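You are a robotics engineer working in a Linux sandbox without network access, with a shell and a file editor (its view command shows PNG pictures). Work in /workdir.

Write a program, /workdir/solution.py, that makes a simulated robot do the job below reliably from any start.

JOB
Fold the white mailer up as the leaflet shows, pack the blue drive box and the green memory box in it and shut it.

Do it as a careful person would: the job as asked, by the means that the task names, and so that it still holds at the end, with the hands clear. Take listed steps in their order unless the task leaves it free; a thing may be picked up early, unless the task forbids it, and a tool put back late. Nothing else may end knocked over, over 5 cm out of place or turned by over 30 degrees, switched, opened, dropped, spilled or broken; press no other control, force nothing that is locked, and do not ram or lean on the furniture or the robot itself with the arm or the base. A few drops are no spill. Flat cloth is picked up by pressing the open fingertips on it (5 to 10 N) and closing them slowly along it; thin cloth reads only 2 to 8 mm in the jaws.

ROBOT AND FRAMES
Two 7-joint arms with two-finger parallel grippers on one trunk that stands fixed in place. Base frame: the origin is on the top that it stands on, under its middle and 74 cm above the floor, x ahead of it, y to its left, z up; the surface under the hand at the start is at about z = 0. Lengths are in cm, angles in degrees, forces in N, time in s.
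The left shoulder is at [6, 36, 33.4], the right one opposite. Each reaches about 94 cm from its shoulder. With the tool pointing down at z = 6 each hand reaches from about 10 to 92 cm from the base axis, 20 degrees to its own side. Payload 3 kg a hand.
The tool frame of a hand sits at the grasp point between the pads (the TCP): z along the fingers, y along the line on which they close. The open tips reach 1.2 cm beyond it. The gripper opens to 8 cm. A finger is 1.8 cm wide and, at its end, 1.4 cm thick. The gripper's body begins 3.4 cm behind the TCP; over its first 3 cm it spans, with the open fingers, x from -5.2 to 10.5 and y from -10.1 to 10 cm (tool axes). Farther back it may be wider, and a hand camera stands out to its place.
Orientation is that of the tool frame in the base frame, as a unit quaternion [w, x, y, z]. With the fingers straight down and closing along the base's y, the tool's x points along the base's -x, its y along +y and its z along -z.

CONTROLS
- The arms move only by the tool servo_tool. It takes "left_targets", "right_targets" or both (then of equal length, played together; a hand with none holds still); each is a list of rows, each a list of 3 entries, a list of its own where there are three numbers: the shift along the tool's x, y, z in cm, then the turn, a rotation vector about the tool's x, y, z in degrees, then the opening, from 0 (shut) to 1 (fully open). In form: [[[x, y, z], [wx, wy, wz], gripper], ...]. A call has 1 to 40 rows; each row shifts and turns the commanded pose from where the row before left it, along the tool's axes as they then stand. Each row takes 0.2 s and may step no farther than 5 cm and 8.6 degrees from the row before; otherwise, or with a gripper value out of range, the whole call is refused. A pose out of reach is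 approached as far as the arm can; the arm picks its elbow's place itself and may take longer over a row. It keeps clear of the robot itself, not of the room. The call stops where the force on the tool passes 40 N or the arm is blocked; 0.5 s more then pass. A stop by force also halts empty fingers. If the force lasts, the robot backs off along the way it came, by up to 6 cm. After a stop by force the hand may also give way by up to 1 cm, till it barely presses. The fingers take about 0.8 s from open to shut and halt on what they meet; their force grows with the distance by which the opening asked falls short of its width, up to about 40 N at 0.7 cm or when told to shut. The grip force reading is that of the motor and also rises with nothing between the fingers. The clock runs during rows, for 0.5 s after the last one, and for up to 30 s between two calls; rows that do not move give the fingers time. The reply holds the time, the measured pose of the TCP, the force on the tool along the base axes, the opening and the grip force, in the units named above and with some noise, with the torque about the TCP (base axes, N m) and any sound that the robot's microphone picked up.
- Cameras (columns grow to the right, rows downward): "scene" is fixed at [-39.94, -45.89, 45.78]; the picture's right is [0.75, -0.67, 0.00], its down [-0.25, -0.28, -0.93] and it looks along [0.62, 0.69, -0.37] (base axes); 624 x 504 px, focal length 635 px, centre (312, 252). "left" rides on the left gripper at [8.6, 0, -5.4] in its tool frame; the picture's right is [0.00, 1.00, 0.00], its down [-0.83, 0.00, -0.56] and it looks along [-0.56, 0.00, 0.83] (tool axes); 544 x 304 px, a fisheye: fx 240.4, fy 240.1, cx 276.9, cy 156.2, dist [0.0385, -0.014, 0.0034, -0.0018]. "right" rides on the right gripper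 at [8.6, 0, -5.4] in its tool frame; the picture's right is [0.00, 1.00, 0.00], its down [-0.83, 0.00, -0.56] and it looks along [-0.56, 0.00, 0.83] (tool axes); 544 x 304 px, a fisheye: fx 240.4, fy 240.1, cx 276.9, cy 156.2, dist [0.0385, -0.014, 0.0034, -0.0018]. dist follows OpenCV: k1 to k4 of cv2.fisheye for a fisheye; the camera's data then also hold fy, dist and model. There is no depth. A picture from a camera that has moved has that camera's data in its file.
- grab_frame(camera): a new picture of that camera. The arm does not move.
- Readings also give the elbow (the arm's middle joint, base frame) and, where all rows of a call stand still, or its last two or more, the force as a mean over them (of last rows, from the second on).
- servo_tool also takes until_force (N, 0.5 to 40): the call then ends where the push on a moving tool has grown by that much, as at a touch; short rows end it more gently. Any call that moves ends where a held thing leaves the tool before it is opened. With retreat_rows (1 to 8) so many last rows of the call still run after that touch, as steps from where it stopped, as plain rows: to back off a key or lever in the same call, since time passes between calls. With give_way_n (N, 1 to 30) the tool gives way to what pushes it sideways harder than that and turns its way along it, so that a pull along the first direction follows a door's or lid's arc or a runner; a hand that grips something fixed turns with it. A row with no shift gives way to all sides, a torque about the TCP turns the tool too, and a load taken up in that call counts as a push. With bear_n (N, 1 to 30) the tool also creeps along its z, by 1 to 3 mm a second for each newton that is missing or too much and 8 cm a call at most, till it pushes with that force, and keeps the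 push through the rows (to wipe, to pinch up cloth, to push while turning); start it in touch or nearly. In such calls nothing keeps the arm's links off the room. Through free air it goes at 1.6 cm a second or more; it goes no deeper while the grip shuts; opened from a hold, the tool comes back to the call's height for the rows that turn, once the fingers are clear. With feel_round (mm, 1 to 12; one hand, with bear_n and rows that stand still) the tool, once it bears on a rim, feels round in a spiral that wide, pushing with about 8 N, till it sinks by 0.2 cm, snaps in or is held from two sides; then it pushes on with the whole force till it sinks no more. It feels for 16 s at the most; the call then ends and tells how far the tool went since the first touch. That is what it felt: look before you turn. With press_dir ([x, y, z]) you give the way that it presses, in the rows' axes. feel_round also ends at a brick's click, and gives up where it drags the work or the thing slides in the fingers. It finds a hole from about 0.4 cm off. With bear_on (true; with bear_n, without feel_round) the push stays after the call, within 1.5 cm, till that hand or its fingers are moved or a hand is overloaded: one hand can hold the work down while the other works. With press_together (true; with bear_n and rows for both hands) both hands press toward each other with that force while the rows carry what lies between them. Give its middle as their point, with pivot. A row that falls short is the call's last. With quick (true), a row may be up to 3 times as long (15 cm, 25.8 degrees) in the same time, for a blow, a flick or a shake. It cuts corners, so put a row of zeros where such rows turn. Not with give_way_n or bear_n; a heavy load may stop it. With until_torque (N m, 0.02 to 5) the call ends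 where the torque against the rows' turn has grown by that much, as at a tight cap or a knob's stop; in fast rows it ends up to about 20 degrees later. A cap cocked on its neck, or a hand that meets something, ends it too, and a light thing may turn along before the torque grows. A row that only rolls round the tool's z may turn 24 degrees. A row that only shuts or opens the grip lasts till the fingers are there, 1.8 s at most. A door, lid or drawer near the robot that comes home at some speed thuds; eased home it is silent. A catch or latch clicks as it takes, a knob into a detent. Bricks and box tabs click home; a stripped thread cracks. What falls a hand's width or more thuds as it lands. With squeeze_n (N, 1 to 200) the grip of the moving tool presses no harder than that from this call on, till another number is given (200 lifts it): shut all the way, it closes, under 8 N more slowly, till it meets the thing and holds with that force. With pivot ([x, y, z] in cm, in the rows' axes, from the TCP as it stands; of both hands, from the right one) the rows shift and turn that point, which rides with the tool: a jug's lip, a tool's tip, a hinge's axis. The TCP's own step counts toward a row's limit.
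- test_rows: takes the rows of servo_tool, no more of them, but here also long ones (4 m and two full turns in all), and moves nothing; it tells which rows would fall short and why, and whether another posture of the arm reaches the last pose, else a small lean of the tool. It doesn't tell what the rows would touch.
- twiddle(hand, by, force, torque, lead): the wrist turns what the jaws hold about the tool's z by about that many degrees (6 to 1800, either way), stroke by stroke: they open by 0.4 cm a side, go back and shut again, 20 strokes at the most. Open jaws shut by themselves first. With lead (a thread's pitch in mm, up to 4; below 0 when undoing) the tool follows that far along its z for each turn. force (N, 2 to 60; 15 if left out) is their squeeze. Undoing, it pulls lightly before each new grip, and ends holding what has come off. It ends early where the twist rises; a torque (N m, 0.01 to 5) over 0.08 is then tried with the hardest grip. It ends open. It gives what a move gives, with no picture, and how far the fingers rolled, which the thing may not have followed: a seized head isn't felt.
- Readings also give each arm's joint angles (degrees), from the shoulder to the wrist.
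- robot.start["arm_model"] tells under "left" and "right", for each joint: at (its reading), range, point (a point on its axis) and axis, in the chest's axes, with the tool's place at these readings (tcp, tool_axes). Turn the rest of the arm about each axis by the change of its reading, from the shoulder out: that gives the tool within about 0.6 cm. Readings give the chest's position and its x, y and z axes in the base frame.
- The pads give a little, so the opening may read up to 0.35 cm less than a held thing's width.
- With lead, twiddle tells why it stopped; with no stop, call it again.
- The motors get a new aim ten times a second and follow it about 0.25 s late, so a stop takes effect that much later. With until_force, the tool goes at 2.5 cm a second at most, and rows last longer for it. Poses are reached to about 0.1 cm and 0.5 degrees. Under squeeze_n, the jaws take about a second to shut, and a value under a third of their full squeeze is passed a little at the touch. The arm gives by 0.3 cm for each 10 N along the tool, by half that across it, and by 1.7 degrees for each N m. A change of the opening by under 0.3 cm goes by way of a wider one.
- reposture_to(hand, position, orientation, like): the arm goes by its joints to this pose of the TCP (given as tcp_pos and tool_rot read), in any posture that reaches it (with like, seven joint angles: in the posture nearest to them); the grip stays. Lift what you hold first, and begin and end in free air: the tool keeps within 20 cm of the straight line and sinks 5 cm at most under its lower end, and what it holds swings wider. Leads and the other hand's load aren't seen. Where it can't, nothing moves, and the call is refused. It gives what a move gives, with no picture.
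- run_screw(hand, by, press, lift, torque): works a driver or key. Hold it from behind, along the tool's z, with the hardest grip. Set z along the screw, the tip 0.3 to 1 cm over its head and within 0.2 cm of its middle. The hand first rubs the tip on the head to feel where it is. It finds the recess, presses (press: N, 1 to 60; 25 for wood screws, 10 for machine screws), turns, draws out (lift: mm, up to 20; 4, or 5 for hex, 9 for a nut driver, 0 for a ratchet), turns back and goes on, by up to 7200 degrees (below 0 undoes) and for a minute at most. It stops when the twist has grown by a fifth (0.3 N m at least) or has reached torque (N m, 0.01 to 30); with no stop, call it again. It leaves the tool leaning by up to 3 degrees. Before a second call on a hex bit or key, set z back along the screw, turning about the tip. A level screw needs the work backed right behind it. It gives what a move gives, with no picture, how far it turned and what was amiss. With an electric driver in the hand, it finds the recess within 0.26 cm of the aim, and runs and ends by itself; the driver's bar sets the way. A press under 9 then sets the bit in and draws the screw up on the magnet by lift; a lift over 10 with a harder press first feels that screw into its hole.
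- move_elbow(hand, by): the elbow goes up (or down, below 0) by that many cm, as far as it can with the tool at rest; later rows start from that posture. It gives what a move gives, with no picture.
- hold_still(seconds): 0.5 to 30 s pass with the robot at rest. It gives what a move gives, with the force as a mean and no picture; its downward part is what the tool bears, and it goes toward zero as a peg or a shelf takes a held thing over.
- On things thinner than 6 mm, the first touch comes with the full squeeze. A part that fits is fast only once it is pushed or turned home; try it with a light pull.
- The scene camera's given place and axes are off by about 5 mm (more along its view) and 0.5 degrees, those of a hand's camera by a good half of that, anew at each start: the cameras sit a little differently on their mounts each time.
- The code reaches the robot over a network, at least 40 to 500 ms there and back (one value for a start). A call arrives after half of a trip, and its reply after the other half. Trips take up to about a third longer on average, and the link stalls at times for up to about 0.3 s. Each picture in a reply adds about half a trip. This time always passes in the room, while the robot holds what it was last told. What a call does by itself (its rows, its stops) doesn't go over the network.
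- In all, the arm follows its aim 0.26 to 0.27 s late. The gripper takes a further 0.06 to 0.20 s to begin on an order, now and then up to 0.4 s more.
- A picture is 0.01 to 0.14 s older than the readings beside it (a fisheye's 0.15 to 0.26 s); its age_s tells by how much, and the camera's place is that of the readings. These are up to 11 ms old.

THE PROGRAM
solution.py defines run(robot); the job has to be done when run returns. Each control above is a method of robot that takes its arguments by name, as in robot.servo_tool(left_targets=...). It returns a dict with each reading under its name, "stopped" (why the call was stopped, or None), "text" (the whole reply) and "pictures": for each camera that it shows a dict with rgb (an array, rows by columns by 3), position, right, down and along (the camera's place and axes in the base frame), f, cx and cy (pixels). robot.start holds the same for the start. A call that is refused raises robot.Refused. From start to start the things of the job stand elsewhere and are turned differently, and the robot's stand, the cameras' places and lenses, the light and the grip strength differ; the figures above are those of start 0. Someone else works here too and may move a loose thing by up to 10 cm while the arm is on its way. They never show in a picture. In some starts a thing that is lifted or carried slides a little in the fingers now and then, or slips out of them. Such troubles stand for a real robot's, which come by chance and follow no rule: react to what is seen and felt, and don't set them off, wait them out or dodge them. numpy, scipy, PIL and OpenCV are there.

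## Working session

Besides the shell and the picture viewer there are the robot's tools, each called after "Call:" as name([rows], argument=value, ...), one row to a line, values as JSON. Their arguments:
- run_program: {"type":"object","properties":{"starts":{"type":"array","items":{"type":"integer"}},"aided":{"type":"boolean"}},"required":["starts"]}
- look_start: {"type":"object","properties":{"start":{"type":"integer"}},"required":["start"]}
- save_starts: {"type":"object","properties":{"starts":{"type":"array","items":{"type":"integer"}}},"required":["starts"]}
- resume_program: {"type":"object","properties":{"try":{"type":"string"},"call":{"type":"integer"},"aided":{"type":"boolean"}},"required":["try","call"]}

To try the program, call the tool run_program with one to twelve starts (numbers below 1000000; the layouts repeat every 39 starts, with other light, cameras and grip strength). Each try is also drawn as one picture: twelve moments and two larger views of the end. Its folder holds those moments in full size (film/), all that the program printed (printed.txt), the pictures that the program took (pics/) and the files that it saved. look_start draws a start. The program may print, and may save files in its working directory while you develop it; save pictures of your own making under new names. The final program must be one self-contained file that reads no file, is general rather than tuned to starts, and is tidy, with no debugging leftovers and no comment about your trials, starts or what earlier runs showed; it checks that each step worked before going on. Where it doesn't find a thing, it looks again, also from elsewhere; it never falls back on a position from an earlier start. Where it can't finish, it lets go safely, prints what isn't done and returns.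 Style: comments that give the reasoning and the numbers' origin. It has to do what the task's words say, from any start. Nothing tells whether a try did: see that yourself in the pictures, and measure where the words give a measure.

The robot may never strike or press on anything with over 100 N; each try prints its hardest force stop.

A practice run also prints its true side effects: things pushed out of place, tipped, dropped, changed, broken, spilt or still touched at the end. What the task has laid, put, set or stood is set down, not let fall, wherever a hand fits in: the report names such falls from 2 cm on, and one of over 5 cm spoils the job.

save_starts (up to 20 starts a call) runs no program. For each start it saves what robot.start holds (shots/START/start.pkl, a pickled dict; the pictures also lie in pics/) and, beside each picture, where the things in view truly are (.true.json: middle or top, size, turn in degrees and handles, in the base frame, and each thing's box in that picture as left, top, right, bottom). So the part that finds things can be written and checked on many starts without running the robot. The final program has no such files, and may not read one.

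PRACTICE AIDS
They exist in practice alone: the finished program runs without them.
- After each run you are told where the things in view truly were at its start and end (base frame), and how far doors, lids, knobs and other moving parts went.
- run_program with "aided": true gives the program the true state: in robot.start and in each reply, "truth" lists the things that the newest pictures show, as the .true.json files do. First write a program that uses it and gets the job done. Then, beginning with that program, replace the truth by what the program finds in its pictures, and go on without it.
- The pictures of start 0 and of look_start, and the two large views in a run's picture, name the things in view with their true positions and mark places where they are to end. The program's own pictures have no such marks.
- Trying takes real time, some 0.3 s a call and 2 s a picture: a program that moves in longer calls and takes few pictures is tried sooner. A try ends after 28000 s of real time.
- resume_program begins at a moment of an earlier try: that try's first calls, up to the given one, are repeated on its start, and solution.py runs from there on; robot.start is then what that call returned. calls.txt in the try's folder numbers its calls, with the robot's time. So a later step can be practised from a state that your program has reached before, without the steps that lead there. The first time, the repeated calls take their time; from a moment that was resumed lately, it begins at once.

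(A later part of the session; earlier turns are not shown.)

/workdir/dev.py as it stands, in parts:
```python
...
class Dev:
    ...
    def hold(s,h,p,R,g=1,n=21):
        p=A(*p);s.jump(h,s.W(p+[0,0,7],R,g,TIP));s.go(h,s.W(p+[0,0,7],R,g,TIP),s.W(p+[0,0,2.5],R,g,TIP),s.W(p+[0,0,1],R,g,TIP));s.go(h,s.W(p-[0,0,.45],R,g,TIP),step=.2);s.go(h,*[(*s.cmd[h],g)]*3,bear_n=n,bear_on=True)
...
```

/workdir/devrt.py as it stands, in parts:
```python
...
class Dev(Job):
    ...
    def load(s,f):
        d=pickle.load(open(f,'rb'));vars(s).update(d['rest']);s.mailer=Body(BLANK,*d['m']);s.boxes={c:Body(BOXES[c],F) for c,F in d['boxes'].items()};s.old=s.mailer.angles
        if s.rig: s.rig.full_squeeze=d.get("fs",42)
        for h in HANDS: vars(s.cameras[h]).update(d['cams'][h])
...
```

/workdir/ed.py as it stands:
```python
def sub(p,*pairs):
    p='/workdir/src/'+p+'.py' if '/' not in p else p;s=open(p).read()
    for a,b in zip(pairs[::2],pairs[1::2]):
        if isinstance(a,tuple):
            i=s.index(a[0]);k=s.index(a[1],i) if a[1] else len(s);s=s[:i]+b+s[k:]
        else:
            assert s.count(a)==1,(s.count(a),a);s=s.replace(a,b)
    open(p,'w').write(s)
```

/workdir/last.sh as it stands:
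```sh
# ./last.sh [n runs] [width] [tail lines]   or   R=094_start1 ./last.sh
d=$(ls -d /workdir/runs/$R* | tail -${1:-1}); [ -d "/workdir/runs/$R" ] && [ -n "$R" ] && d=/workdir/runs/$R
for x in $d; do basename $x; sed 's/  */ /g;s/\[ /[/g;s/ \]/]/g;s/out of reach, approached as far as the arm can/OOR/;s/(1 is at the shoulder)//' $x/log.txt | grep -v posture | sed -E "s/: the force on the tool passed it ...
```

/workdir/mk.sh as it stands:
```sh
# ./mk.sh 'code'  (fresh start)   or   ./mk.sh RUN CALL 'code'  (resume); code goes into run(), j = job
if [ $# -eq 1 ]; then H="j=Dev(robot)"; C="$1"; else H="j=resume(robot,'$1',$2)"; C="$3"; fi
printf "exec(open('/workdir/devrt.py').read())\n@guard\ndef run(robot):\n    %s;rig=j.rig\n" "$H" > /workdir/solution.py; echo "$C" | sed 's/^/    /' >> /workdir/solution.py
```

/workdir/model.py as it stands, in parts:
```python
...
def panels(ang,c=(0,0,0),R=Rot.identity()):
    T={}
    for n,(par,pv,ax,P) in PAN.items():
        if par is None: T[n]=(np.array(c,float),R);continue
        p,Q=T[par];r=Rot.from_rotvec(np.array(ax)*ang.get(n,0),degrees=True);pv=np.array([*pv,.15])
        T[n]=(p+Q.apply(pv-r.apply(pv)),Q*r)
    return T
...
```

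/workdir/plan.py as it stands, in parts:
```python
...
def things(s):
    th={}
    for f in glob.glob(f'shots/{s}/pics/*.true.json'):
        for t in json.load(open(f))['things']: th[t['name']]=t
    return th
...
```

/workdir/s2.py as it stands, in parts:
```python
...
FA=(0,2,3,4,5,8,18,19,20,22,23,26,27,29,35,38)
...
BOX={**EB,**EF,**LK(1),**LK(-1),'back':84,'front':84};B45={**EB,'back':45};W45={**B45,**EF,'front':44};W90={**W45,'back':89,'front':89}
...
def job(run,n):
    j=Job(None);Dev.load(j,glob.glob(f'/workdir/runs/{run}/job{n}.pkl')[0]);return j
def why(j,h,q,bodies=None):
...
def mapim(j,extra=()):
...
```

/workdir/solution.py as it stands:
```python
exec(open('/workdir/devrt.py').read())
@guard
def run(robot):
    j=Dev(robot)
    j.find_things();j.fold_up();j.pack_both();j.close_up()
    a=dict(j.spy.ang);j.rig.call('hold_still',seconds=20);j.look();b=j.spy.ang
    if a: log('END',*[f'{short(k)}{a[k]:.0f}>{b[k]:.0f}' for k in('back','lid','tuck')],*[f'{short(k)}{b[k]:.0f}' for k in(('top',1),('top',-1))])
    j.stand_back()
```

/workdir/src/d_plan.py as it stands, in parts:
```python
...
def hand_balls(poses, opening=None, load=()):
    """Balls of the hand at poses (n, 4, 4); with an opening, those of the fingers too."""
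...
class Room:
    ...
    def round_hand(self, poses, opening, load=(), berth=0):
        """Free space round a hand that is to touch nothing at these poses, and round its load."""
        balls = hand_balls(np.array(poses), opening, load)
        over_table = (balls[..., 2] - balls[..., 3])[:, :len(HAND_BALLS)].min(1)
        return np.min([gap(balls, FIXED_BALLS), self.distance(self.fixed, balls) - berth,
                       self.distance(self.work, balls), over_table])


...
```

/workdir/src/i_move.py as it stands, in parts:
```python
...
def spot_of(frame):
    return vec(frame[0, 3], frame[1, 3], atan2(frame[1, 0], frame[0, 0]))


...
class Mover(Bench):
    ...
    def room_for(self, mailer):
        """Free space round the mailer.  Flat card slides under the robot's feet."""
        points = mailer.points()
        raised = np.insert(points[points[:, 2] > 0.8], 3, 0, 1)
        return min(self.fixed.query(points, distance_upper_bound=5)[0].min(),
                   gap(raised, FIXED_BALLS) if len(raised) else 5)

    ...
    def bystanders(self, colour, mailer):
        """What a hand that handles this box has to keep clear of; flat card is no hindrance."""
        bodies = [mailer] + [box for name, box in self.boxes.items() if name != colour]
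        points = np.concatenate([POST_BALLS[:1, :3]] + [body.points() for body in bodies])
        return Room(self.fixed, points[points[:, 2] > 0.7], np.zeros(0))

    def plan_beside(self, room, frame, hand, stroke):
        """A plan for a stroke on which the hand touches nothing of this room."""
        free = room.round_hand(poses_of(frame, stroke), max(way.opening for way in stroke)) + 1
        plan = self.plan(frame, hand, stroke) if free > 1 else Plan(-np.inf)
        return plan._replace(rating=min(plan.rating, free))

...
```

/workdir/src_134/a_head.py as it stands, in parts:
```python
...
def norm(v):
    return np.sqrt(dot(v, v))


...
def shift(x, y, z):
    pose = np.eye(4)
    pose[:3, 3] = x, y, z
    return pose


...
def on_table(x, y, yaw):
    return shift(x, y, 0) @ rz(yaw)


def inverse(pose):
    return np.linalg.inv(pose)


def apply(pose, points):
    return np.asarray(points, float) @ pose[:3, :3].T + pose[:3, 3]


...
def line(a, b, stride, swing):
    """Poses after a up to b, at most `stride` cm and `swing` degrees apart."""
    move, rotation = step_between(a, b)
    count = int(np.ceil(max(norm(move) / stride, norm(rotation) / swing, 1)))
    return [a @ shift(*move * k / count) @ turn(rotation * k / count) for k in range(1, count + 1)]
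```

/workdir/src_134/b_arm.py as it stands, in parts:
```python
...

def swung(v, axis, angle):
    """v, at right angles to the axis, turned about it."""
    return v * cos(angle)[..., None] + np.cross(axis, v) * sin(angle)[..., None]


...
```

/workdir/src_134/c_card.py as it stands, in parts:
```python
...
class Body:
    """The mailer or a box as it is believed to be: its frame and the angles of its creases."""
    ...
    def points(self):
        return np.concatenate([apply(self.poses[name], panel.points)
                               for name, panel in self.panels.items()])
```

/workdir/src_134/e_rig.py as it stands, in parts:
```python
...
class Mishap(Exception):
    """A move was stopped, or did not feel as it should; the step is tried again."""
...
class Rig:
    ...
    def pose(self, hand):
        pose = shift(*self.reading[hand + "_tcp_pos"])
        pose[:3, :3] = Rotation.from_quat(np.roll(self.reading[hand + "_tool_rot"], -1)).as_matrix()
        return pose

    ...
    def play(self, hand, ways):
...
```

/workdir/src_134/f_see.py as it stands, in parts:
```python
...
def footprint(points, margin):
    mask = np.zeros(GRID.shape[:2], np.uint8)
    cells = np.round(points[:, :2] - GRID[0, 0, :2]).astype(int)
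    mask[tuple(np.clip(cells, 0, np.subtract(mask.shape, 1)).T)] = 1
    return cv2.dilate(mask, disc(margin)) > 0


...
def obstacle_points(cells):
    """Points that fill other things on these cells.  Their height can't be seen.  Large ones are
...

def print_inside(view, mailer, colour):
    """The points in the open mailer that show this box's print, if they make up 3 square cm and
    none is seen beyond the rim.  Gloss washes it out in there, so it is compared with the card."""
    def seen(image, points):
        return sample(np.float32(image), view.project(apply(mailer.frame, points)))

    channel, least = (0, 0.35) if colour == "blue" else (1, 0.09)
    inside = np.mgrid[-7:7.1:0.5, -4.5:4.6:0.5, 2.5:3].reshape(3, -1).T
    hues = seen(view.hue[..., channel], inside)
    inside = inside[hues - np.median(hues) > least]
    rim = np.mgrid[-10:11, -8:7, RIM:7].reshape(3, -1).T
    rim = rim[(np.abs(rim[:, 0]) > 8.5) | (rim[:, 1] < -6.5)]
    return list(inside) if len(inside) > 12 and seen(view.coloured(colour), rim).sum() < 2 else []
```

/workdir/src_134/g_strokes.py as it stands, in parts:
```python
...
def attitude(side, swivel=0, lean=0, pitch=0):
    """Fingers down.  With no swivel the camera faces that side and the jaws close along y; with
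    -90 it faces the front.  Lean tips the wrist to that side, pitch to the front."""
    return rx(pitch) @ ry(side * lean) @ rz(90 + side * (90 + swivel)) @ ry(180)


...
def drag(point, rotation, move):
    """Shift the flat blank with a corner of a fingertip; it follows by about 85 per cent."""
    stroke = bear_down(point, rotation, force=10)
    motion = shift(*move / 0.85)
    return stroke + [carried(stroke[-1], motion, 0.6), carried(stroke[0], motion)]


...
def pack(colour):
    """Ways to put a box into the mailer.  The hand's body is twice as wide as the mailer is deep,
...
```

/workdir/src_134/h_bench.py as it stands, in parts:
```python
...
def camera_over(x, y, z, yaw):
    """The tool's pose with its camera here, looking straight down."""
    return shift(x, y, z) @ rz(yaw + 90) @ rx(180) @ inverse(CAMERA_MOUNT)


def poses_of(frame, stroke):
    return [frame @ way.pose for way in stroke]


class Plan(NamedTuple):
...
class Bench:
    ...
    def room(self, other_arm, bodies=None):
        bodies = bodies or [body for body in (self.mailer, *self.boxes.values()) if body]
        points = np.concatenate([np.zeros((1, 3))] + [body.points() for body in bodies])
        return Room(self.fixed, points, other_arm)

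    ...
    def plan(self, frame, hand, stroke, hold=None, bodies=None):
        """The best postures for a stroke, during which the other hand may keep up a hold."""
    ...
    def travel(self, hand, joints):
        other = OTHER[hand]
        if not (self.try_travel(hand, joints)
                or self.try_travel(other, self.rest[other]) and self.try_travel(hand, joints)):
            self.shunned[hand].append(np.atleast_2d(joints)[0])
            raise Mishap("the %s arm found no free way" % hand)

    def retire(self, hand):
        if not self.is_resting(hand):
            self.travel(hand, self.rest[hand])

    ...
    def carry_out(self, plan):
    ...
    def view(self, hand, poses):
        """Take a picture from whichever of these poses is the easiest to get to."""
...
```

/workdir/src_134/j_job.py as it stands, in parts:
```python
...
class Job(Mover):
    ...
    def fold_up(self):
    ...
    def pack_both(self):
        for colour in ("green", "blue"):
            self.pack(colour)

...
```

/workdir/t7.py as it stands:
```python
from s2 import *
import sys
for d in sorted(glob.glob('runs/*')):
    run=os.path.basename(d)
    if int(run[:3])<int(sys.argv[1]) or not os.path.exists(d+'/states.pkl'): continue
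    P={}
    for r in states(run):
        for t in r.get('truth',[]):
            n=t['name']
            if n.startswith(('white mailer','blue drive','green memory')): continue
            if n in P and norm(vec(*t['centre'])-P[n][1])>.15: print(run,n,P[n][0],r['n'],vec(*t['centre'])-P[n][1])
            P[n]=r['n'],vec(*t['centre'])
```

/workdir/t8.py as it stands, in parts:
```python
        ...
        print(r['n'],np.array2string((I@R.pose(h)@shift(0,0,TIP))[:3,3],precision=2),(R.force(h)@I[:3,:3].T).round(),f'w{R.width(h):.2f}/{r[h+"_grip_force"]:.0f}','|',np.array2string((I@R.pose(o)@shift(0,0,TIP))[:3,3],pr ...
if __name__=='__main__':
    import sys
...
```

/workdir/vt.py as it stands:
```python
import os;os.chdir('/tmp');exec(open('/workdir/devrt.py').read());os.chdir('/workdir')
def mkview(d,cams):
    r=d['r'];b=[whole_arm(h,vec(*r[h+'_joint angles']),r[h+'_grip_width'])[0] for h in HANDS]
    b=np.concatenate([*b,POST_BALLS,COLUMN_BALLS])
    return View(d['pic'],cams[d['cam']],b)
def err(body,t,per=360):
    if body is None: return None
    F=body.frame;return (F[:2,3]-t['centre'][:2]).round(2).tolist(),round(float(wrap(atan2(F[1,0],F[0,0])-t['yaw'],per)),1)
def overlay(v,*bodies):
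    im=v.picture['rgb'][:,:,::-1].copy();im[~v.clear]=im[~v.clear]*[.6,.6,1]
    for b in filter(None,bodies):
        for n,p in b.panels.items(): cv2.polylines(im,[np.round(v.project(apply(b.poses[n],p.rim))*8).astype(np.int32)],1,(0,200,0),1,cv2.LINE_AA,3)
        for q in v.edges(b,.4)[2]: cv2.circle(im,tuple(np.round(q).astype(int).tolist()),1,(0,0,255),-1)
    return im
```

```bash
cd /workdir && python3 - <<'E'
from ed import sub
sub('i_move','''            # The leaflet is so light that it would be swept along unfelt, so it gets a wide berth.
            berth = np.minimum(np.arange(len(poses) - 1), 2.5)
            free = room.round_hand(poses[1:], BOX_SIZE[colour][1], np.insert(load, 3, 1.3, 1), berth) + 0.8
''','''            # The leaflet is so light that it would be swept along unfelt, so it gets a wider berth.
            berth = np.minimum(np.arange(len(poses) - 1), 1.8)
            free = room.round_hand(poses[1:], BOX_SIZE[colour][1], np.insert(load, 3, 1.3, 1), berth) + 0.8
''','product((2, 8, 18), (0, -5, 5, -10)','product((2, 8, 18, 45), (0, -5, 5, -10)',
'''            pose[:3, 3] = foot + (radius * cos(bearing), radius * sin(bearing), z + rise * sin(180 * t))
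''','''            z += min(rise * sin(180 * t), 22)
            pose[:3, 3] = foot + (radius * cos(bearing), radius * sin(bearing), z)
''','''        self.carry_out(plan or Plan(-np.inf))
''','''        for hand in HANDS:  # open jaws would not be let near an arm's foot
            self.rig.set_jaws(hand, 0)
        self.carry_out(plan or Plan(-np.inf))
''','''        self.rig.play(hand, [self.rig.aim[hand]._replace(opening=8)])
''','''        self.rig.set_jaws(hand, 8)
''','max(32 - reach, 0) + norm(move) / 10','max(32 - reach, 0, reach - 38) + norm(move) / 10','It should end 32 cm from the shoulders, and a hand\'s breadth from other things.','It should end 32 to 38 cm from a shoulder, and a hand\'s breadth from other things.')
sub('e_rig','''    def nudge(self''','''    def set_jaws(self, hand, opening):
        self.play(hand, [self.aim[hand]._replace(opening=opening)] * 3)

    def nudge(self''')
sub('h_bench','''rig.play(holder, [rig.aim[holder]._replace(opening=plan.hold[0].opening)] * 3)''','rig.set_jaws(holder, plan.hold[0].opening)',
'''        self.retire(OTHER[hand])
        self.travel(hand, max(choices''','''        if not choices:
            raise Mishap("the %s hand can't get its camera there" % hand)
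        self.retire(OTHER[hand])
        self.travel(hand, max(choices''','''        return self.view(hand, [camera_over(max(x + aside * cos(yaw), 17), y + aside * sin(yaw), 37, yaw)
                                for yaw in range(-90, 91, 45)])
''','''        places = [(x + aside * cos(yaw), y + aside * sin(yaw), yaw) for yaw in range(-90, 91, 45)]
        return self.view(hand, [camera_over(np.clip(x, 17, 48), y, 37, yaw) for x, y, yaw in places])
''')
sub('f_see','for z in range(0, 28, 3)])','for z in range(0, 29, 2)])')
E
cat > t3.py <<'E'
from s2 import *
class Stop(Exception): pass
for run,n,c in (('136_start1094',298,'blue'),('123_start1055',333,'blue'),('134_start1092',275,'blue'),('136_start1094',286,'green')):
    j=job(run,n);j.fixed=cKDTree(obstacle_points(j.table&~j.free))
    if c=='blue': j.boxes.pop('green',None)
    def tf(c,p): raise Stop(f'{p.rating:.1f}',p.putting.frame[:2,3],np.array([w.pose[:3,3] for w in p.flight]).round().T)
    def other(n):
        def f(*a): raise Stop(n)
        return f
    j.transfer=tf;j.draw_out=other('drag');j.plan_move=other('move')
    t=time.time()
    try: j.pack(c)
    except Stop as e: print(run,*e.args,f'{time.time()-t:.0f}s')
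E
python3 t3.py
```

```text
136_start1094 1.0 [26.5  4.5] [[28. 31. 32. 32. 32. 33. 33. 33. 32. 31. 28.]
 [63. 57. 51. 45. 40. 35. 30. 25. 19. 12.  5.]
 [ 5. 20. 29. 30. 30. 31. 32. 33. 34. 26. 13.]] 4s
123_start1055 1.0 [27.  5.] [[28. 31. 32. 32. 32. 33. 33. 33. 33. 31. 29.]
 [63. 57. 51. 45. 40. 35. 30. 25. 19. 12.  5.]
 [ 5. 20. 29. 30. 30. 31. 32. 33. 34. 26. 13.]] 5s
134_start1092 2.0 [33. 54.] [[42. 41. 41. 40. 39. 38. 37. 36. 35. 34. 33.]
 [43. 44. 46. 47. 48. 49. 50. 51. 52. 53. 54.]
 [ 5.  6.  6.  7.  7.  7.  7.  7.  6.  6.  5.]] 8s
136_start1094 1.5 [26.5  4.5] [[ 47.  46.  45.  43.  42.  40.  38.  36.  33.  31.  28.]
 [-19. -16. -13. -10.  -8.  -5.  -3.  -1.   1.   3.   5.]
 [  5.   6.   8.   9.  10.  10.  11.  11.  11.  11.  11.]] 0s
```

```bash
cd /workdir && python3 - <<'E'
from ed import sub
sub('i_move','''    for rise, bulge, spin in product((2, 8, 18, 45), (0, -5, 5, -10), (0, long_way)):
''','''    arches = (2, 2), (8, 8), (18, 18), (36, 12), (45, 22)  # each rises by the first, cut off at the second
    for (rise, top), bulge, spin in product(arches, (0, -5, 5, -10), (0, long_way)):
''','min(rise * sin(180 * t), 22)','min(rise * sin(180 * t), top)')
E
python3 t3.py | head -6; cp runs/136_start1096/job17.pkl runs/136_start1096/job37.pkl; ./mk.sh 136_start1096 37 'j.boxes["blue"]=j.boxes["blue"].at(on_table(36,21,90));j.search_box("green")
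j.ear=lambda *a:1/0
j.fold_up()'
```

```text
136_start1094 1.0 [26.5  4.5] [[28. 31. 32. 32. 32. 33. 33. 33. 32. 31. 28.]
 [63. 57. 51. 45. 40. 35. 30. 25. 19. 12.  5.]
 [ 5. 20. 29. 30. 30. 31. 32. 33. 34. 26. 13.]] 4s
123_start1055 1.0 [27.  5.] [[28. 31. 32. 32. 32. 33. 33. 33. 33. 31. 29.]
 [63. 57. 51. 45. 40. 35. 30. 25. 19. 12.  5.]
 [ 5. 20. 29. 30. 30. 31. 32. 33. 34. 26. 13.]] 5s
```

Call:
resume_program(try="136_start1096", call=37, aided=true)

```text
start 1096: the program ran to its end; ended at 120 s after 12 calls; force stops 1, the hardest at 44 N; side effects: none; picture: runs/137_start1096/film.png
truly, at the start (base frame, cm): white mailer middle [8.1, -15.8, 0.2], turned -90.0 degrees; blue drive box middle [23.2, 14.7, 0.8], turned 58.0 degrees; white mailer inside top [8.5, -15.8, 0.3], turned -90.0 degrees; green memory box middle [25.0, -37.7, 0.8], turned 111.0 degrees; mailer leaflet middle [52.1, -8.4, 13.3], turned -91.0 degrees; white mailer tuck flap middle [32.4, -15.9, 0.2], turned to -0.0 degrees (shut 90.0, open 0.0); white mailer left lid wing middle [24.7, -6.0, 0.2], turned to 0.0 degrees (shut 90.0, open 0.0); white mailer lid middle [24.6, -15.8, 0.2], turned to -0.0 degrees (shut 90.0, open 0.0); white mailer right lid wing middle [24.6, -25.7, 0.2], turned to 0.0 degrees (shut 90.0, open 0.0); mug middle [63.0, -55.0, 4.8], turned -50.0 degrees; white mailer left back ear middle [16.3, -4.9, 0.2], turned to 0.0 degrees (shut 90.0, open 0.0); white mailer back wall middle [16.4, -15.8, 0.2], turned to -0.0 degrees (shut 90.0, open 0.0); insulating tape middle [66.0, -41.0, 1.0], turned -90.0 degrees; white mailer right back ear middle [16.2, -26.7, 0.2], turned to 0.0 degrees (shut 90.0, open 0.0)
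truly, at the end (base frame, cm): white mailer middle [8.1, -15.8, 0.2], turned -90.0 degrees; blue drive box middle [36.0, 20.9, 0.8], turned -90.0 degrees; white mailer inside top [8.5, -15.8, 0.3], turned -90.0 degrees; green memory box middle [31.4, -42.6, 0.8], turned 112.0 degrees; mailer leaflet middle [52.1, -8.4, 13.3], turned -91.0 degrees; white mailer tuck flap middle [32.4, -15.9, 0.2], turned to -0.0 degrees (shut 90.0, open 0.0); white mailer right lid wing middle [24.6, -25.7, 0.2], turned to 0.0 degrees (shut 90.0, open 0.0); white mailer lid middle [24.6, -15.8, 0.2], turned to -0.0 degrees (shut 90.0, open 0.0); insulating tape middle [66.0, -41.0, 1.0], turned -90.0 degrees; mug middle [63.0, -55.0, 4.8], turned -50.0 degrees; white mailer right back ear middle [16.2, -26.7, 0.2], turned to 0.0 degrees (shut 90.0, open 0.0); white mailer back wall middle [16.4, -15.8, 0.2], turned to -0.0 degrees (shut 90.0, open 0.0); white mailer left lid wing middle [24.7, -6.0, 0.2], turned to 0.0 degrees (shut 90.0, open 0.0); white mailer right wall top middle [8.0, -30.8, 0.2], turned to 0.0 degrees (shut 90.0, open 0.0); white mailer right outer wall middle [8.0, -27.6, 0.2], turned to -0.0 degrees (shut 90.0, open 0.0)
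truly, parts that move: white mailer tuck flap turns from 90 (shut) to 0 (open) degrees: -0 at the start, -0 to -0 on the way, -0 at the end; white mailer left lid wing turns from 90 (shut) to 0 (open) degrees: 0 at the start, 0 to 0 on the way, 0 at the end; white mailer lid turns from 90 (shut) to 0 (open) degrees: -0 at the start, -0 to -0 on the way, -0 at the end; white mailer right lid wing turns from 90 (shut) to 0 (open) degrees: 0 at the start, 0 to 0 on the way, 0 at the end; white mailer left back ear turns from 90 (shut) to 0 (open) degrees: 0 at the start, 0 to 0 on the way, 0 at the end; white mailer back wall turns from 90 (shut) to 0 (open) degrees: -0 at the start, -0 to -0 on the way, -0 at the end; white mailer right back ear turns from 90 (shut) to 0 (open) degrees: 0 at the start, 0 to 0 on the way, 0 at the end; white mailer right inner wall turns from 90 (shut) to 0 (open) degrees: 0 at the start, 0 to 0 on the way, 0 at the end
```

```bash
cd /workdir && ./last.sh 1 170; ./mk.sh 136_start1094 298 'j.boxes.pop("green");j.look();j.pack("blue")'
```

```text
137_start1096
39 <drag green [18. -39. 115.]
CRASH ZeroDivisionError('division by zero') [('run', 90), ('run', 7), ('fold_up', 173), ('<lambda>', 6)]
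```

Call:
resume_program(try="136_start1094", call=298, aided=true)

```text
start 1094: the program ran to its end; ended at 934 s after 15 calls; force stops 0; side effects: none; picture: runs/138_start1094/film.png
truly, at the start (base frame, cm): white mailer middle [8.0, 16.6, 0.2], turned -52.0 degrees; blue drive box middle [24.2, 47.7, 0.8], turned 112.0 degrees; green memory box middle [16.5, -11.6, 0.8], turned 101.0 degrees; mailer leaflet middle [45.6, 26.5, 13.3], turned -76.0 degrees; insulating tape middle [61.0, -16.0, 1.0], turned -90.0 degrees; white mailer right lid wing middle [27.2, 19.0, 0.2], turned to 0.0 degrees (shut 90.0, open 0.0)
truly, at the end (base frame, cm): white mailer middle [26.5, 4.5, 0.2], turned 109.0 degrees; blue drive box middle [25.6, 4.4, 2.7], turned 89.0 degrees; white mailer inside top [26.1, 4.4, 0.3], turned 109.0 degrees; green memory box middle [25.9, 4.4, 1.1], turned 20.0 degrees; white mailer tuck flap middle [19.0, 1.9, 19.0], turned to -0.0 degrees (shut 90.0, open 0.0); white mailer lid middle [20.1, 2.3, 11.2], turned to -1.5 degrees (shut 90.0, open 0.0); white mailer left lid wing middle [23.2, -7.0, 11.3], turned to -0.4 degrees (shut 90.0, open 0.0); white mailer left wall top middle [29.2, -3.6, 6.1], turned to 85.7 degrees (shut 90.0, open 0.0); white mailer right lid wing middle [16.9, 11.6, 11.3], turned to 0.7 degrees (shut 90.0, open 0.0); white mailer right wall top middle [23.7, 12.6, 6.1], turned to 88.4 degrees (shut 90.0, open 0.0); white mailer left inner wall middle [29.1, -3.2, 3.2], turned to 93.6 degrees (shut 90.0, open 0.0); white mailer left outer wall middle [29.3, -3.9, 3.1], turned to 89.5 degrees (shut 90.0, open 0.0); white mailer front wall middle [31.9, 6.3, 3.1], turned to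 83.5 degrees (shut 90.0, open 0.0); white mailer back wall middle [21.1, 2.6, 3.1], turned to 83.6 degrees (shut 90.0, open 0.0); white mailer right inner wall middle [23.8, 12.2, 3.2], turned to 90.9 degrees (shut 90.0, open 0.0); white mailer right front ear middle [26.9, 13.6, 3.2], turned to 89.4 degrees (shut 90.0, open 0.0)
truly, parts that move: white mailer right lid wing turns from 90 (shut) to 0 (open) degrees: 0 at the start, 0 to 0.9 on the way, 0.7 at the end; white mailer tuck flap turns from 90 (shut) to 0 (open) degrees: -0 at the start, -0 to -0 on the way, -0 at the end; white mailer left lid wing turns from 90 (shut) to 0 (open) degrees: 0 at the start, -1.5 to 0.9 on the way, -0.4 at the end; white mailer lid turns from 90 (shut) to 0 (open) degrees: -0 at the start, -1.5 to 0.1 on the way, -1.5 at the end; white mailer right back ear turns from 90 (shut) to 0 (open) degrees: 0 at the start, 0 to 145.5 on the way, 89.4 at the end; white mailer back wall turns from 90 (shut) to 0 (open) degrees: -0 at the start, -0 to 86.4 on the way, 83.6 at the end; white mailer right outer wall turns from 90 (shut) to 0 (open) degrees: -0 at the start, -0 to 90.4 on the way, 89.5 at the end; white mailer right wall top turns from 90 (shut) to 0 (open) degrees: 0 at the start, 0 to 95.4 on the way, 88.4 at the end
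```

```bash
cd /workdir && ./last.sh 1 170; python3 t7.py 137
```

```text
138_start1094
300 t889 see [26.5 4.5 109.] | lt86
300 <transfer blue L1.0 tilt0 [28. 63. -67.] [26. 5. 109.]
313 t934 L2.8 see [26.3 4.5 108.7] | lt86 li94
```

```bash
cd /workdir && cat > ksim.py <<'E'
"kinematic test of the box logistics: python3 ksim.py first last  (seeds)"
from s2 import *
import sys,vt
G=Job.pack.__globals__
RUNS=[d[5:] for d in sorted(glob.glob('runs/1[123][0-9]_start1???')) if d[5:8] in('114','121','123','124','131','134','136') and any(os.path.exists(f'{d}/job{n}.pkl') for n in range(14,24))]
def tent(s):
    t=things(s).get('mailer leaflet')
    if not t or s not in FA: return cKDTree([(0,0,-99)])
    g=np.array([(x,k*(-9.65+z*.51) if k>0 else 9.65-z*.22,z) for k in(1,-1) for x in np.linspace(-21,21,61) for z in np.linspace(0,26.5,40)])
    return cKDTree(apply(on_table(*t['centre'][:2],t['yaw']),g))
class NoRig:
    clicks=0
    def set_jaws(s,*a): pass
class Sim(Job):
    def note(s,*a): s.out.append(' '.join(map(str,a)))
    def snap(s,h): return None
    def spot_box(s,*a,**k): return True
    def search_box(s,c): pass
    def look(s,*a,**k): return [s]
    def check(s,poses,w,load=()):
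        P=[poses[0]]
        for p in poses[1:]: P+=line(P[-1],p,1,5)
        B=hand_balls(np.array(P),w,load).reshape(-1,4);g=(s.T.query(B[:,:3],distance_upper_bound=9)[0]-B[:,3]).min()
        if g<.8: s.note('GAP%.1f'%g)
    def drop(s,c,near,r0,r1,turn_):
        for _ in range(200):
            a=s.rng.uniform(0,360);r=s.rng.uniform(r0,r1)
            b=s.boxes[c].at(on_table(near[0]+r*cos(a),near[1]+r*sin(a),spot_of(s.boxes[c].frame)[2]+s.rng.uniform(-turn_,turn_)))
            bad=~s.free|footprint(POST_BALLS[:1],5)|footprint(COLUMN_BALLS,9)|footprint(s.mailer.points(),0)
            for n,o in s.boxes.items(): bad|=footprint(o.points(),0)&(n!=c)
            if not (bad&footprint(b.points(),0)).any(): s.boxes[c]=b;s.note('->',spot_of(b.frame).round().astype(int));return
    def carry_out(s,p):
        if p.rating<-.5: raise Mishap('no room')
        s.note('stroke%.1f'%p.rating);s.check(poses_of(p.frame,p.stroke),p.stroke[0].opening)
    def draw_out(s,c): s.note('drag',c[0]);Job.draw_out(s,c);s.note(spot_of(s.boxes[c].frame).round().astype(int))
    def transfer(s,c,p):
        s.k+=1
        if s.k==s.when:
            if s.kind=='move': s.note('MOVED',c[0]);s.drop(c,p.taking.frame[:2,3],4,10,15)
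            else: s.note('SLIP',c[0]);s.drop(c,p.flight[s.rng.integers(0,9)].pose[:2,3],0,7,180)
            raise Mishap('')
        packed=norm((p.putting.frame-s.mailer.frame)[:3,3])<.01
        s.note(c[0]+'%.1f'%p.rating,'IN' if packed else spot_of(p.putting.frame).round().astype(int),*['HIGH']*int(max(w.pose[2,3] for w in p.flight)>24))
        s.check(poses_of(p.taking.frame,p.taking.stroke),8)
        s.check([w.pose for w in p.flight],BOX_SIZE[c][1],np.insert(apply(inverse(p.taking.stroke[3].pose),BOXES[c]['box'].rim),3,0,1))
        s.boxes[c]=s.boxes[c].at(p.putting.frame)
        if packed: s.inside.add(c)
G['print_inside']=lambda v,m,c:[(0,0,0)]*(c in v.inside)
def case(seed):
    rng=np.random.default_rng(seed);A=[r for r in RUNS if (int(r[-4:])%39 in FA)==(seed%3>0)];run=A[rng.integers(len(A))]
    j=Sim(NoRig());Dev.load(j,next(f for n in range(14,24) if os.path.exists(f:=f'runs/{run}/job{n}.pkl')))
    j.fixed=cKDTree(obstacle_points(j.table&~j.free));j.T=tent(int(run[-4:])%39)
    j.rng=rng;j.out=[];j.k=0;j.inside=set();j.when=rng.integers(1,5);j.kind=rng.choice(['move','slip'])
    G['print']=lambda m:j.note('!'+m.split(': ')[1]) if m.split(': ')[1] else 0
    j.ear=j.wall=j.side=lambda *a:None
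    return run,j
def play(j):
    j.fold_up()
    F=on_table(*[(26.5,4.5,108.5),(26.7,5,95),(24,5,108)][j.rng.integers(3)]);m=Body(BLANK,F,BOX)
    j.mailer=m if j.room_for(m)>1 else m.at(on_table(22,5,108))
    j.pack_both()
if __name__=='__main__':
  for seed in range(int(sys.argv[1]),int(sys.argv[2])+1):
    run,j=case(seed);t=time.time();res='ok'
    try: play(j)
    except Exception as e: res='FAIL '+repr(e)[:50]
    print(seed,run[-4:],res,f'{time.time()-t:.0f}s',re.sub(r'\[ ','[',re.sub(' +',' ','; '.join(j.out))),flush=True)
E
export OMP_NUM_THREADS=1 OPENBLAS_NUM_THREADS=1
(timeout 560 python3 ksim.py 0 99 > /tmp/k0.txt 2>&1 &) ; timeout 560 python3 ksim.py 100 199 > /tmp/k1.txt 2>&1; wc -l /tmp/k?.txt; head -4 /tmp/k0.txt | cut -c1-200; grep -hE 'FAIL|GAP|Error' /tmp/k?.txt | cut -c1-330
```

```text
  13 /tmp/k0.txt
  19 /tmp/k1.txt
  32 total
0 1090 FAIL AttributeError("'NoRig' object has no attribute 'p 34s g2.1 [35 25 90]; b1.8 [34 -49 0]; SLIP g; -> [34 21 173]
1 1058 FAIL AttributeError("'NoRig' object has no attribute 'p 47s drag b; stroke2.5; [23 12 -165]; b1.6 [36 21 -90]; g2.1 [33 -19 0]; SLIP g; -> [35 -20 -28]
2 1092 FAIL AttributeError("'NoRig' object has no attribute 'p 17s b1.7 [42 43 135]; MOVED g; -> [27 -21 -130]
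3 1087 FAIL AttributeError("'NoRig' object has no attribute 'p 6s MOVED b; -> [22 -26 -7]
0 1090 FAIL AttributeError("'NoRig' object has no attribute 'p 34s g2.1 [35 25 90]; b1.8 [34 -49 0]; SLIP g; -> [34 21 173]
1 1058 FAIL AttributeError("'NoRig' object has no attribute 'p 47s drag b; stroke2.5; [23 12 -165]; b1.6 [36 21 -90]; g2.1 [33 -19 0]; SLIP g; -> [35 -20 -28]
2 1092 FAIL AttributeError("'NoRig' object has no attribute 'p 17s b1.7 [42 43 135]; MOVED g; -> [27 -21 -130]
3 1087 FAIL AttributeError("'NoRig' object has no attribute 'p 6s MOVED b; -> [22 -26 -7]
4 1080 FAIL AttributeError("'NoRig' object has no attribute 'p 39s b1.7 [42 -39 45]; g1.8 [33 -19 0]; g1.7 IN; SLIP b; -> [32 -8 179]
5 1076 FAIL AttributeError("'NoRig' object has no attribute 'p 13s g1.3 [45 -26 0]; b1.3 [37 36 135]; g2.0 IN; MOVED b; -> [31 35 122]
6 1060 FAIL AttributeError("'NoRig' object has no attribute 'p 20s g2.6 [36 28 90]; b2.0 [37 -41 90]; SLIP g
7 1097 FAIL AttributeError("'NoRig' object has no attribute 'p 56s drag b; stroke2.5; [23 12 -165]; b1.6 [36 21 -90]; g2.2 [33 -19 0]; SLIP g; -> [33 -9 134]
8 1080 FAIL AttributeError("'NoRig' object has no attribute 'p 38s b1.7 [42 -39 45]; MOVED g; -> [20 -47 18]
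9 1059 FAIL AttributeError("'NoRig' object has no attribute 'p 107s g2.6 [29 58 0]; b1.1 [6 60 180]; g1.0 IN; SLIP b; -> [7 56 -30]
10 1088 FAIL AttributeError("'NoRig' object has no attribute 'p 13s b1.3 [36 26 180]; g2.5 [38 -39 -135]; g1.2 IN; MOVED b; -> [38 22 -180]
11 1034 FAIL AttributeError("'NoRig' object has no attribute 'p 29s drag b; stroke2.1; [17 12 -170]; SLIP b; -> [25 14 64]
12 1069 FAIL AttributeError("'NoRig' object has no attribute 'p 32s drag b; stroke1.2; [13 -5 -166]; b1.3 [29 64 0]; SLIP g; -> [15 66 -166]
100 1088 FAIL AttributeError("'NoRig' object has no attribute 'p 13s b1.3 [36 26 180]; g2.5 [38 -39 -135]; g0.9 IN HIGH; MOVED b; -> [35 30 -166]
101 1049 FAIL AttributeError("'NoRig' object has no attribute 'p 27s b1.3 [36 26 180]; g1.7 [38 -39 -90]; g1.4 [33 -19 0]; SLIP g; -> [32 -18 152]
102 1060 FAIL AttributeError("'NoRig' object has no attribute 'p 11s SLIP g; -> [33 32 40]
103 1071 FAIL AttributeError("'NoRig' object has no attribute 'p 53s b2.2 [36 21 90]; MOVED g; -> [18 -51 42]
104 1079 FAIL AttributeError("'NoRig' object has no attribute 'p 11s b1.8 [37 -44 0]; drag g; stroke1.5; [30 -31 -51]; g2.4 [36 21 0]; g2.0 IN; MOVED b; -> [38 -39 -4]
105 1044 FAIL AttributeError("'NoRig' object has no attribute 'p 32s b1.3 [28 59 90]; g1.6 [35 24 0]; SLIP g; -> [29 20 -56]
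106 1071 FAIL AttributeError("'NoRig' object has no attribute 'p 64s b2.2 [36 21 90]; g1.4 [36 -23 45]; g1.3 IN HIGH; MOVED b; -> [41 26 104]
107 1033 FAIL AttributeError("'NoRig' object has no attribute 'p 1s g2.1 [45 -26 0]; g1.8 IN; SLIP b; -> [37 8 -59]
108 1023 FAIL AttributeError("'NoRig' object has no attribute 'p 63s b2.2 [39 -37 45]; g2.2 [37 22 0]; g2.5 IN; SLIP b; -> [38 -32 -108]
109 1071 FAIL AttributeError("'NoRig' object has no attribute 'p 64s b2.2 [36 21 90]; g1.5 [33 -19 -45]; MOVED g; -> [33 -25 -42]
110 1073 FAIL AttributeError("'NoRig' object has no attribute 'p 51s drag b; stroke2.0; [17 12 -170]; b1.3 [36 21 90]; g1.8 [45 -33 180]; g1.9 IN; SLIP b; -> [40 20 -55]
111 1062 FAIL AttributeError("'NoRig' object has no attribute 'p 21s SLIP b; -> [25 -32 -19]
112 1037 FAIL AttributeError("'NoRig' object has no attribute 'p 1s SLIP g; -> [38 -18 56]
113 1043 FAIL AttributeError("'NoRig' object has no attribute 'p 0s SLIP b; -> [21 20 48]
114 1031 FAIL AttributeError("'NoRig' object has no attribute 'p 83s g2.3 [35 25 0]; g1.5 IN; SLIP b; -> [22 -62 170]
115 1075 FAIL AttributeError("'NoRig' object has no attribute 'p 2s g1.3 [45 -26 45]; b1.6 [38 40 -45]; MOVED g; -> [36 -28 30]
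116 1041 FAIL AttributeError("'NoRig' object has no attribute 'p 1s SLIP b
117 1029 FAIL AttributeError("'NoRig' object has no attribute 'p 27s g2.1 [32 27 -90]; b2.1 [29 -58 0]; g1.5 IN; MOVED b; -> [24 -62 0]
```

```bash
cd /workdir && sed -i 's/    def snap(s,h): return None/    def snap(s,h): return None\n    def back_off(s): pass/' ksim.py && export OMP_NUM_THREADS=1 OPENBLAS_NUM_THREADS=1 && cat > t3.py <<'E'
from ksim import *
import cProfile,pstats
run,j=case(109);p=cProfile.Profile();p.runcall(play,j);sys.stdout.write(str(j.out)+'\n');pstats.Stats(p).sort_stats('cumtime').print_stats(26)
E
python3 t3.py | cut -c1-150 | grep -v '^$' | sed 's#/workdir/src/##' | awk 'NR==1{print;next}{print $1,$2,$4,$6}'; sed -n '/^def chain/,$p' src/b_arm.py
```

```text
['b2.2 [36 21 90]', 'g1.5 [ 33 -19 -45]', 'MOVED g', '-> [ 33 -25 -42]', 'g2.7 IN', 'b2.0 IN']
130867214 function (130867205 calls)
Ordered by: time 
List reduced 289 26
ncalls tottime cumtime filename:lineno(function)
1 0.000 95.551 /workdir/ksim.py:58(play)
4 0.000 95.540 j_job.py:36(attempt)
12 0.005 95.516 h_bench.py:21(best_of)
1 0.000 95.189 j_job.py:259(pack_both)
2 0.000 95.189 j_job.py:186(pack)
4 0.000 95.189 j_job.py:198(step)
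1228 0.028 83.768 h_bench.py:53(tracks)
1228 0.189 81.869 d_plan.py:104(rated_tracks)
921 0.067 78.296 i_move.py:188(transfer_plans)
1214 4.008 59.611 b_arm.py:72(follow)
2 0.000 56.924 i_move.py:301(set_aside)
444 0.001 56.909 i_move.py:312(<genexpr>)
451 0.006 56.665 i_move.py:303(plans)
94722 3.577 46.703 b_arm.py:21(chain)
385 0.002 38.600 j_job.py:187(plans)
99 0.000 34.534 {built-in
7 0.000 26.550 j_job.py:205(<genexpr>)
6 0.000 26.550 j_job.py:195(rate)
664282 2.714 26.153 b_arm.py:12(swung)
411 0.012 16.731 h_bench.py:58(plan)
2428 0.148 16.338 d_plan.py:73(clearance)
413 0.006 16.004 i_move.py:173(plan_beside)
7628 10.627 10.864 d_plan.py:68(distance)
def chain(hand, joints):
    """For postures (n, 7): the tool's poses, a point on each joint's axis, and the axes."""
    q = np.atleast_2d(joints).T
    axes = [np.tile(vec(0, 1, 0), (q.shape[1], 1)), np.tile(vec(0, 0, 1), (q.shape[1], 1))]
    # Each axis is the last but one, turned about the last; joint 6 counts the same way as 4.
    for angle in q:
        axes.append(swung(axes[-2], axes[-1], angle))
    tool_y, axes = axes[-1], np.stack(axes[1:-1], 1)
    z3, z4, z5, z6, z7 = axes[:, 2], axes[:, 3], axes[:, 4], axes[:, 5], axes[:, 6]
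    shoulder = SHOULDER + 0 * z3
    elbow = shoulder + UPPER_ARM * z3 + ELBOW_OFFSET * np.cross(z4, z3)
    wrist = elbow + FOREARM * z5 - ELBOW_OFFSET * np.cross(z4, z5)
    flange = wrist + WRIST_OFFSET * np.cross(z7, z6)
    mirror = MIRROR[hand]
    poses = np.tile(np.eye(4), (len(z3), 1, 1))
    columns = np.cross(tool_y, z7), tool_y * mirror[1], z7, flange + HAND_LENGTH * z7
    poses[:, :3] = np.stack(columns, -1) * mirror[:, None]
    points = np.stack([shoulder, shoulder, shoulder, elbow, wrist, wrist, flange], 1)
    return poses, points * mirror, axes * mirror


def postures(hand, pose, spacing=4):
    """All postures within the joints' ranges that give this pose, sampled along joint 7."""
    mirror = MIRROR[hand]
    x, y, z, tcp = pose[:3].T * mirror
    y = y * mirror[1]
    q7 = np.repeat(np.arange(JOINT_LOW[6], JOINT_HIGH[6], spacing), 4)
    wrist_branch = np.resize([1, 1, -1, -1], len(q7))
    shoulder_branch = np.resize([1, -1], len(q7))
    offset = np.outer(sin(q7), y) - np.outer(cos(q7), x)
    z6 = np.outer(sin(q7), x) + np.outer(cos(q7), y)
    reach = tcp - HAND_LENGTH * z - WRIST_OFFSET * offset - SHOULDER
    span, toward = norm(reach), unit(reach)
    # The triangle shoulder, elbow, wrist fixes joint 4 and the forearm's angle to its base line.
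    upper, fore = np.hypot(UPPER_ARM, ELBOW_OFFSET), np.hypot(FOREARM, ELBOW_OFFSET)
    q4 = (180 + atan2(ELBOW_OFFSET, UPPER_ARM) + atan2(ELBOW_OFFSET, FOREARM)
          - acos((upper ** 2 + fore ** 2 - span ** 2) / (2 * upper * fore)))
    slant = acos((fore ** 2 + span ** 2 - upper ** 2) / (2 * fore * span))
    slant += atan2(ELBOW_OFFSET, FOREARM)
    ratio = cos(slant) / np.hypot(toward @ z, dot(toward, offset))
    q6 = wrap(atan2(dot(toward, offset), toward @ z) + wrist_branch * acos(ratio))
    z5 = np.outer(cos(q6), z) + sin(q6)[:, None] * offset
    z4 = unit(np.cross(toward, z5))
    z3 = swung(z5, z4, -q4)
    q1 = atan2(z3[:, 1] * shoulder_branch, z3[:, 0] * shoulder_branch)
    z2 = np.stack([-sin(q1), cos(q1), 0 * q1], 1)
    q = np.stack([q1, shoulder_branch * acos(z3[:, 2]), angle_about(z3, z2, z4), q4,
                  angle_about(z5, z4, z6), q6, q7], 1)
    return q[(np.abs(ratio) < 1) & np.all((q > JOINT_LOW) & (q < JOINT_HIGH), 1)]


def follow(hand, joints, poses):
    """How postures (n, 7) go along tool poses with the least joint motion, as the servo does."""
    q, track = np.array(joints, float), []
    for pose in poses:
        for _ in range(8):
            now, points, axes = chain(hand, q)
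            axes = axes * MIRROR[hand][1]
            twist = np.cross(now[:, :3, :3], pose[:3, :3], axisa=1, axisb=0).sum(1) / 2
            error = np.concatenate([(pose[:3, 3] - now[:, :3, 3]) / 20, twist], 1)
            jacobian = np.concatenate([np.cross(axes, now[:, None, :3, 3] - points) / 20, axes], 2)
            gram = jacobian.transpose(0, 2, 1) @ jacobian + 1e-4 * np.eye(6)
            step = np.degrees(jacobian @ np.linalg.solve(gram, error[..., None]))[..., 0]
            # Near a singular posture only short steps end where the real arm does.
            size = np.abs(step).max(1, keepdims=True)
            q = q + step / np.maximum(size / 6, 1)
            if not np.any((size[:, 0] > 3) & np.all((q > JOINT_LOW) & (q < JOINT_HIGH), 1)):
                break
        track.append(q)
    return np.stack(track, 1)
```

```bash
cd /workdir && grep -n 'np.cross' src/*.py | grep -v b_arm | cut -c1-140; sed -n 10,19p src/b_arm.py; python3 - <<'E'
import re
s=open('src/b_arm.py').read()
s=s.replace('np.cross(now[:, :3, :3], pose[:3, :3], axisa=1, axisb=0)','cross(now[:, :3, :3].transpose(0, 2, 1), pose[:3, :3].T)').replace('np.cross(','cross(')
s=s.replace('def swung(','''def cross(a, b):
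    """As np.cross, which is too slow for the planner's many small arrays."""
    return a.take((1, 2, 0), -1) * b.take((2, 0, 1), -1) - a.take((2, 0, 1), -1) * b.take((1, 2, 0), -1)


def swung(''')
open('src/b_arm.py','w').write(s)
E
grep -nE '\bcross\b' src/[acd-k]*.py | head -3
export OMP_NUM_THREADS=1 OPENBLAS_NUM_THREADS=1
(timeout 2300 python3 ksim.py 0 99 > /tmp/k0.txt 2>&1 &) ; timeout 2300 python3 ksim.py 100 199 > /tmp/k1.txt 2>&1; wc -l /tmp/k?.txt;  grep -hE 'FAIL|GAP|Error' /tmp/k?.txt | cut -c1-260 | head -30
```

```text
src/c_card.py:18:            outward = np.cross(unit(b - a), (0, 0, 1))
src/f_see.py:110:            normal = unit(np.cross(panel.tangents, sight))
src/i_move.py:30:        angle = np.degrees(np.cross(lever, move / 10)[2] / (MEAN_RADIUS ** 2 + lever @ lever))
src/i_move.py:101:            lever = np.cross(push, np.cross(point - MIDDLE, push))


def swung(v, axis, angle):
    """v, at right angles to the axis, turned about it."""
    return v * cos(angle)[..., None] + np.cross(axis, v) * sin(angle)[..., None]


def angle_about(axis, a, b):
    return atan2(dot(np.cross(a, b), axis), dot(a, b))

src/c_card.py:18:            outward = np.cross(unit(b - a), (0, 0, 1))
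src/f_see.py:110:            normal = unit(np.cross(panel.tangents, sight))
src/i_move.py:30:        angle = np.degrees(np.cross(lever, move / 10)[2] / (MEAN_RADIUS ** 2 + lever @ lever))
Still running in the background as job /tmp/bash_jobs.1000/2dbe7d0f98cc (pid 21944).
```

```bash
cd /workdir; wc -l /tmp/k?.txt;  grep -hE 'FAIL|GAP|Error' /tmp/k?.txt | cut -c1-300 | head -20; grep -c HIGH /tmp/k?.txt
```

```text
  23 /tmp/k0.txt
  33 /tmp/k1.txt
  56 total
126 1046 FAIL Unfinished('setting the green box aside') 3s MOVED g; -> [-5 21 138]; drag g; !no room; drag g; !no room; drag g; !no room; drag g; !no room; drag g; !no room; drag g; !no room; drag g; !no room
/tmp/k0.txt:3
/tmp/k1.txt:9
```

```bash
cd /workdir; export OMP_NUM_THREADS=1 OPENBLAS_NUM_THREADS=1; cat > t3.py <<'E'
from ksim import *
run,j=case(126)
try: play(j)
except Unfinished: pass
cv2.imwrite('/tmp/a.png',mapim(j)[60:,:400])
E
python3 t3.py
```

```text
(no output)
```

View /tmp/a.png

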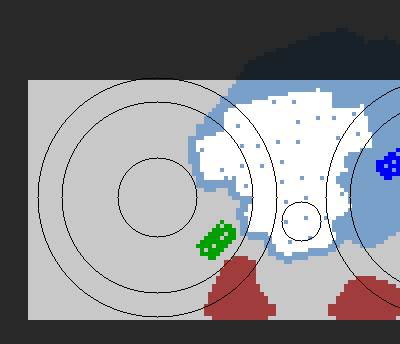

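```bash
cd /workdir; export OMP_NUM_THREADS=1 OPENBLAS_NUM_THREADS=1; cat > t3.py <<'E'
from ksim import *
import builtins;P=builtins.print
run,j=case(126)
try: play(j)
except Unfinished: pass
box=j.boxes['green'];room=j.bystanders('green',j.mailer);panel=box.panels['box']
for top in apply(box.frame@shift(0,0,2*panel.half),[(panel.rim.max(0)-.8)*(x,0,0) for x in (0,-1)]):
  for a in (-30,0):
    move=6*vec(cos(a),sin(a),0);R=[]
    for lean in (30,-30,-48,-62,12,48):
        for yaw in range(0,360,30):
            st=drag(top,rz(yaw)@attitude(1,0,lean,4),move)
            for h in HANDS: R.append((round(float(j.plan_beside(room,np.eye(4),h,st).rating),1),h,lean,yaw))
    P(top,a,sorted(R)[::-1][:4])
E
python3 t3.py
```

```text
[-4.6 21.2  1.6] -30 [(-inf, 'right', 48, 330), (-inf, 'right', 48, 300), (-inf, 'right', 48, 270), (-inf, 'right', 48, 240)]
[-4.6 21.2  1.6] 0 [(-inf, 'right', 48, 330), (-inf, 'right', 48, 300), (-inf, 'right', 48, 270), (-inf, 'right', 48, 240)]
[-2.  18.8  1.6] -30 [(0.3, 'right', -30, 120), (-0.1, 'right', -48, 150), (-0.1, 'left', 30, 300), (-0.1, 'left', -48, 150)]
[-2.  18.8  1.6] 0 [(1.7, 'left', -48, 120), (1.5, 'right', -48, 120), (0.5, 'right', -62, 150), (0.5, 'left', -62, 150)]
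```

```bash
cd /workdir; export OMP_NUM_THREADS=1 OPENBLAS_NUM_THREADS=1; python3 - <<'E'
from ed import sub
sub('i_move',"# The fingertip goes on its middle, or near an arm's foot on its outer end.","# The fingertip goes on its middle, or near an arm's foot or the leaflet on its outer end.",
'''        top = max(apply(box.frame @ shift(0, 0, 2 * panel.half), tops),
                  key=lambda point: min(gap(np.append(point, 0)[None], BERTH_BALLS), 3))
''','''        top = max(apply(box.frame @ shift(0, 0, 2 * panel.half), tops),
                  key=lambda p: min(gap(np.append(p, 0)[None], BERTH_BALLS), self.fixed.query(p)[0] - 5, 3))
''')
E
python3 ksim.py 126 126 | cut -c1-250; sleep 500
```

```text
126 1046 ok 139s MOVED g; -> [-5 21 138]; drag g; stroke1.7; [1 20 138]; g1.3 [31 28 90]; drag b; stroke2.8; [29 -24 -56]; b1.1 [21 63 0]; g2.0 IN; b2.1 IN
Still running in the background as job /tmp/bash_jobs.1000/74a5d1664ac2 (pid 22341).
```

```bash
cd /workdir; wc -l /tmp/k?.txt | tail -1;  grep -hE 'FAIL|GAP|Error' /tmp/k?.txt | cut -c1-300 | head; grep -hE '(drag.*){3}' /tmp/k?.txt | grep -v FAIL | cut -c1-300 | head -4
```

```text
  128 total
37 1036 ok 5s g1.3 [45 -26 -135]; b2.1 [38 40 -45]; SLIP g; -> [43 -21 -153]; g2.3 IN; b1.8 IN; GAP0.7
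40 1072 ok 8s g2.1 [45 -26 0]; g2.0 IN; MOVED b; -> [40 20 -74]; drag b; stroke2.0; [37 30 -74]; b1.0 IN; GAP0.6
43 1061 ok 35s b2.0 [36 26 -90]; stroke1.4; GAP0.2; stroke1.0; g2.0 IN; MOVED b; -> [45 27 -87]; b2.1 IN
44 1076 ok 33s SLIP g; -> [23 -15 150]; g1.3 [48 -16 180]; GAP0.5; b1.3 [37 36 135]; g1.8 IN; b2.1 IN
46 1061 ok 32s b2.0 [36 26 -90]; stroke1.4; GAP0.2; stroke1.0; g2.0 IN; b2.3 IN
54 1046 FAIL Unfinished('setting the green box aside') 3s MOVED g; -> [-8 24 118]; drag g; !no room; drag g; !no room; drag g; !no room; drag g; !no room; drag g; !no room; drag g; !no room; drag g; !no room
126 1046 FAIL Unfinished('setting the green box aside') 3s MOVED g; -> [-5 21 138]; drag g; !no room; drag g; !no room; drag g; !no room; drag g; !no room; drag g; !no room; drag g; !no room; drag g; !no room
145 1061 ok 32s b2.0 [36 26 -90]; stroke1.4; GAP0.2; stroke1.0; g2.0 IN; MOVED b; -> [34 21 -82]; b1.8 IN
```

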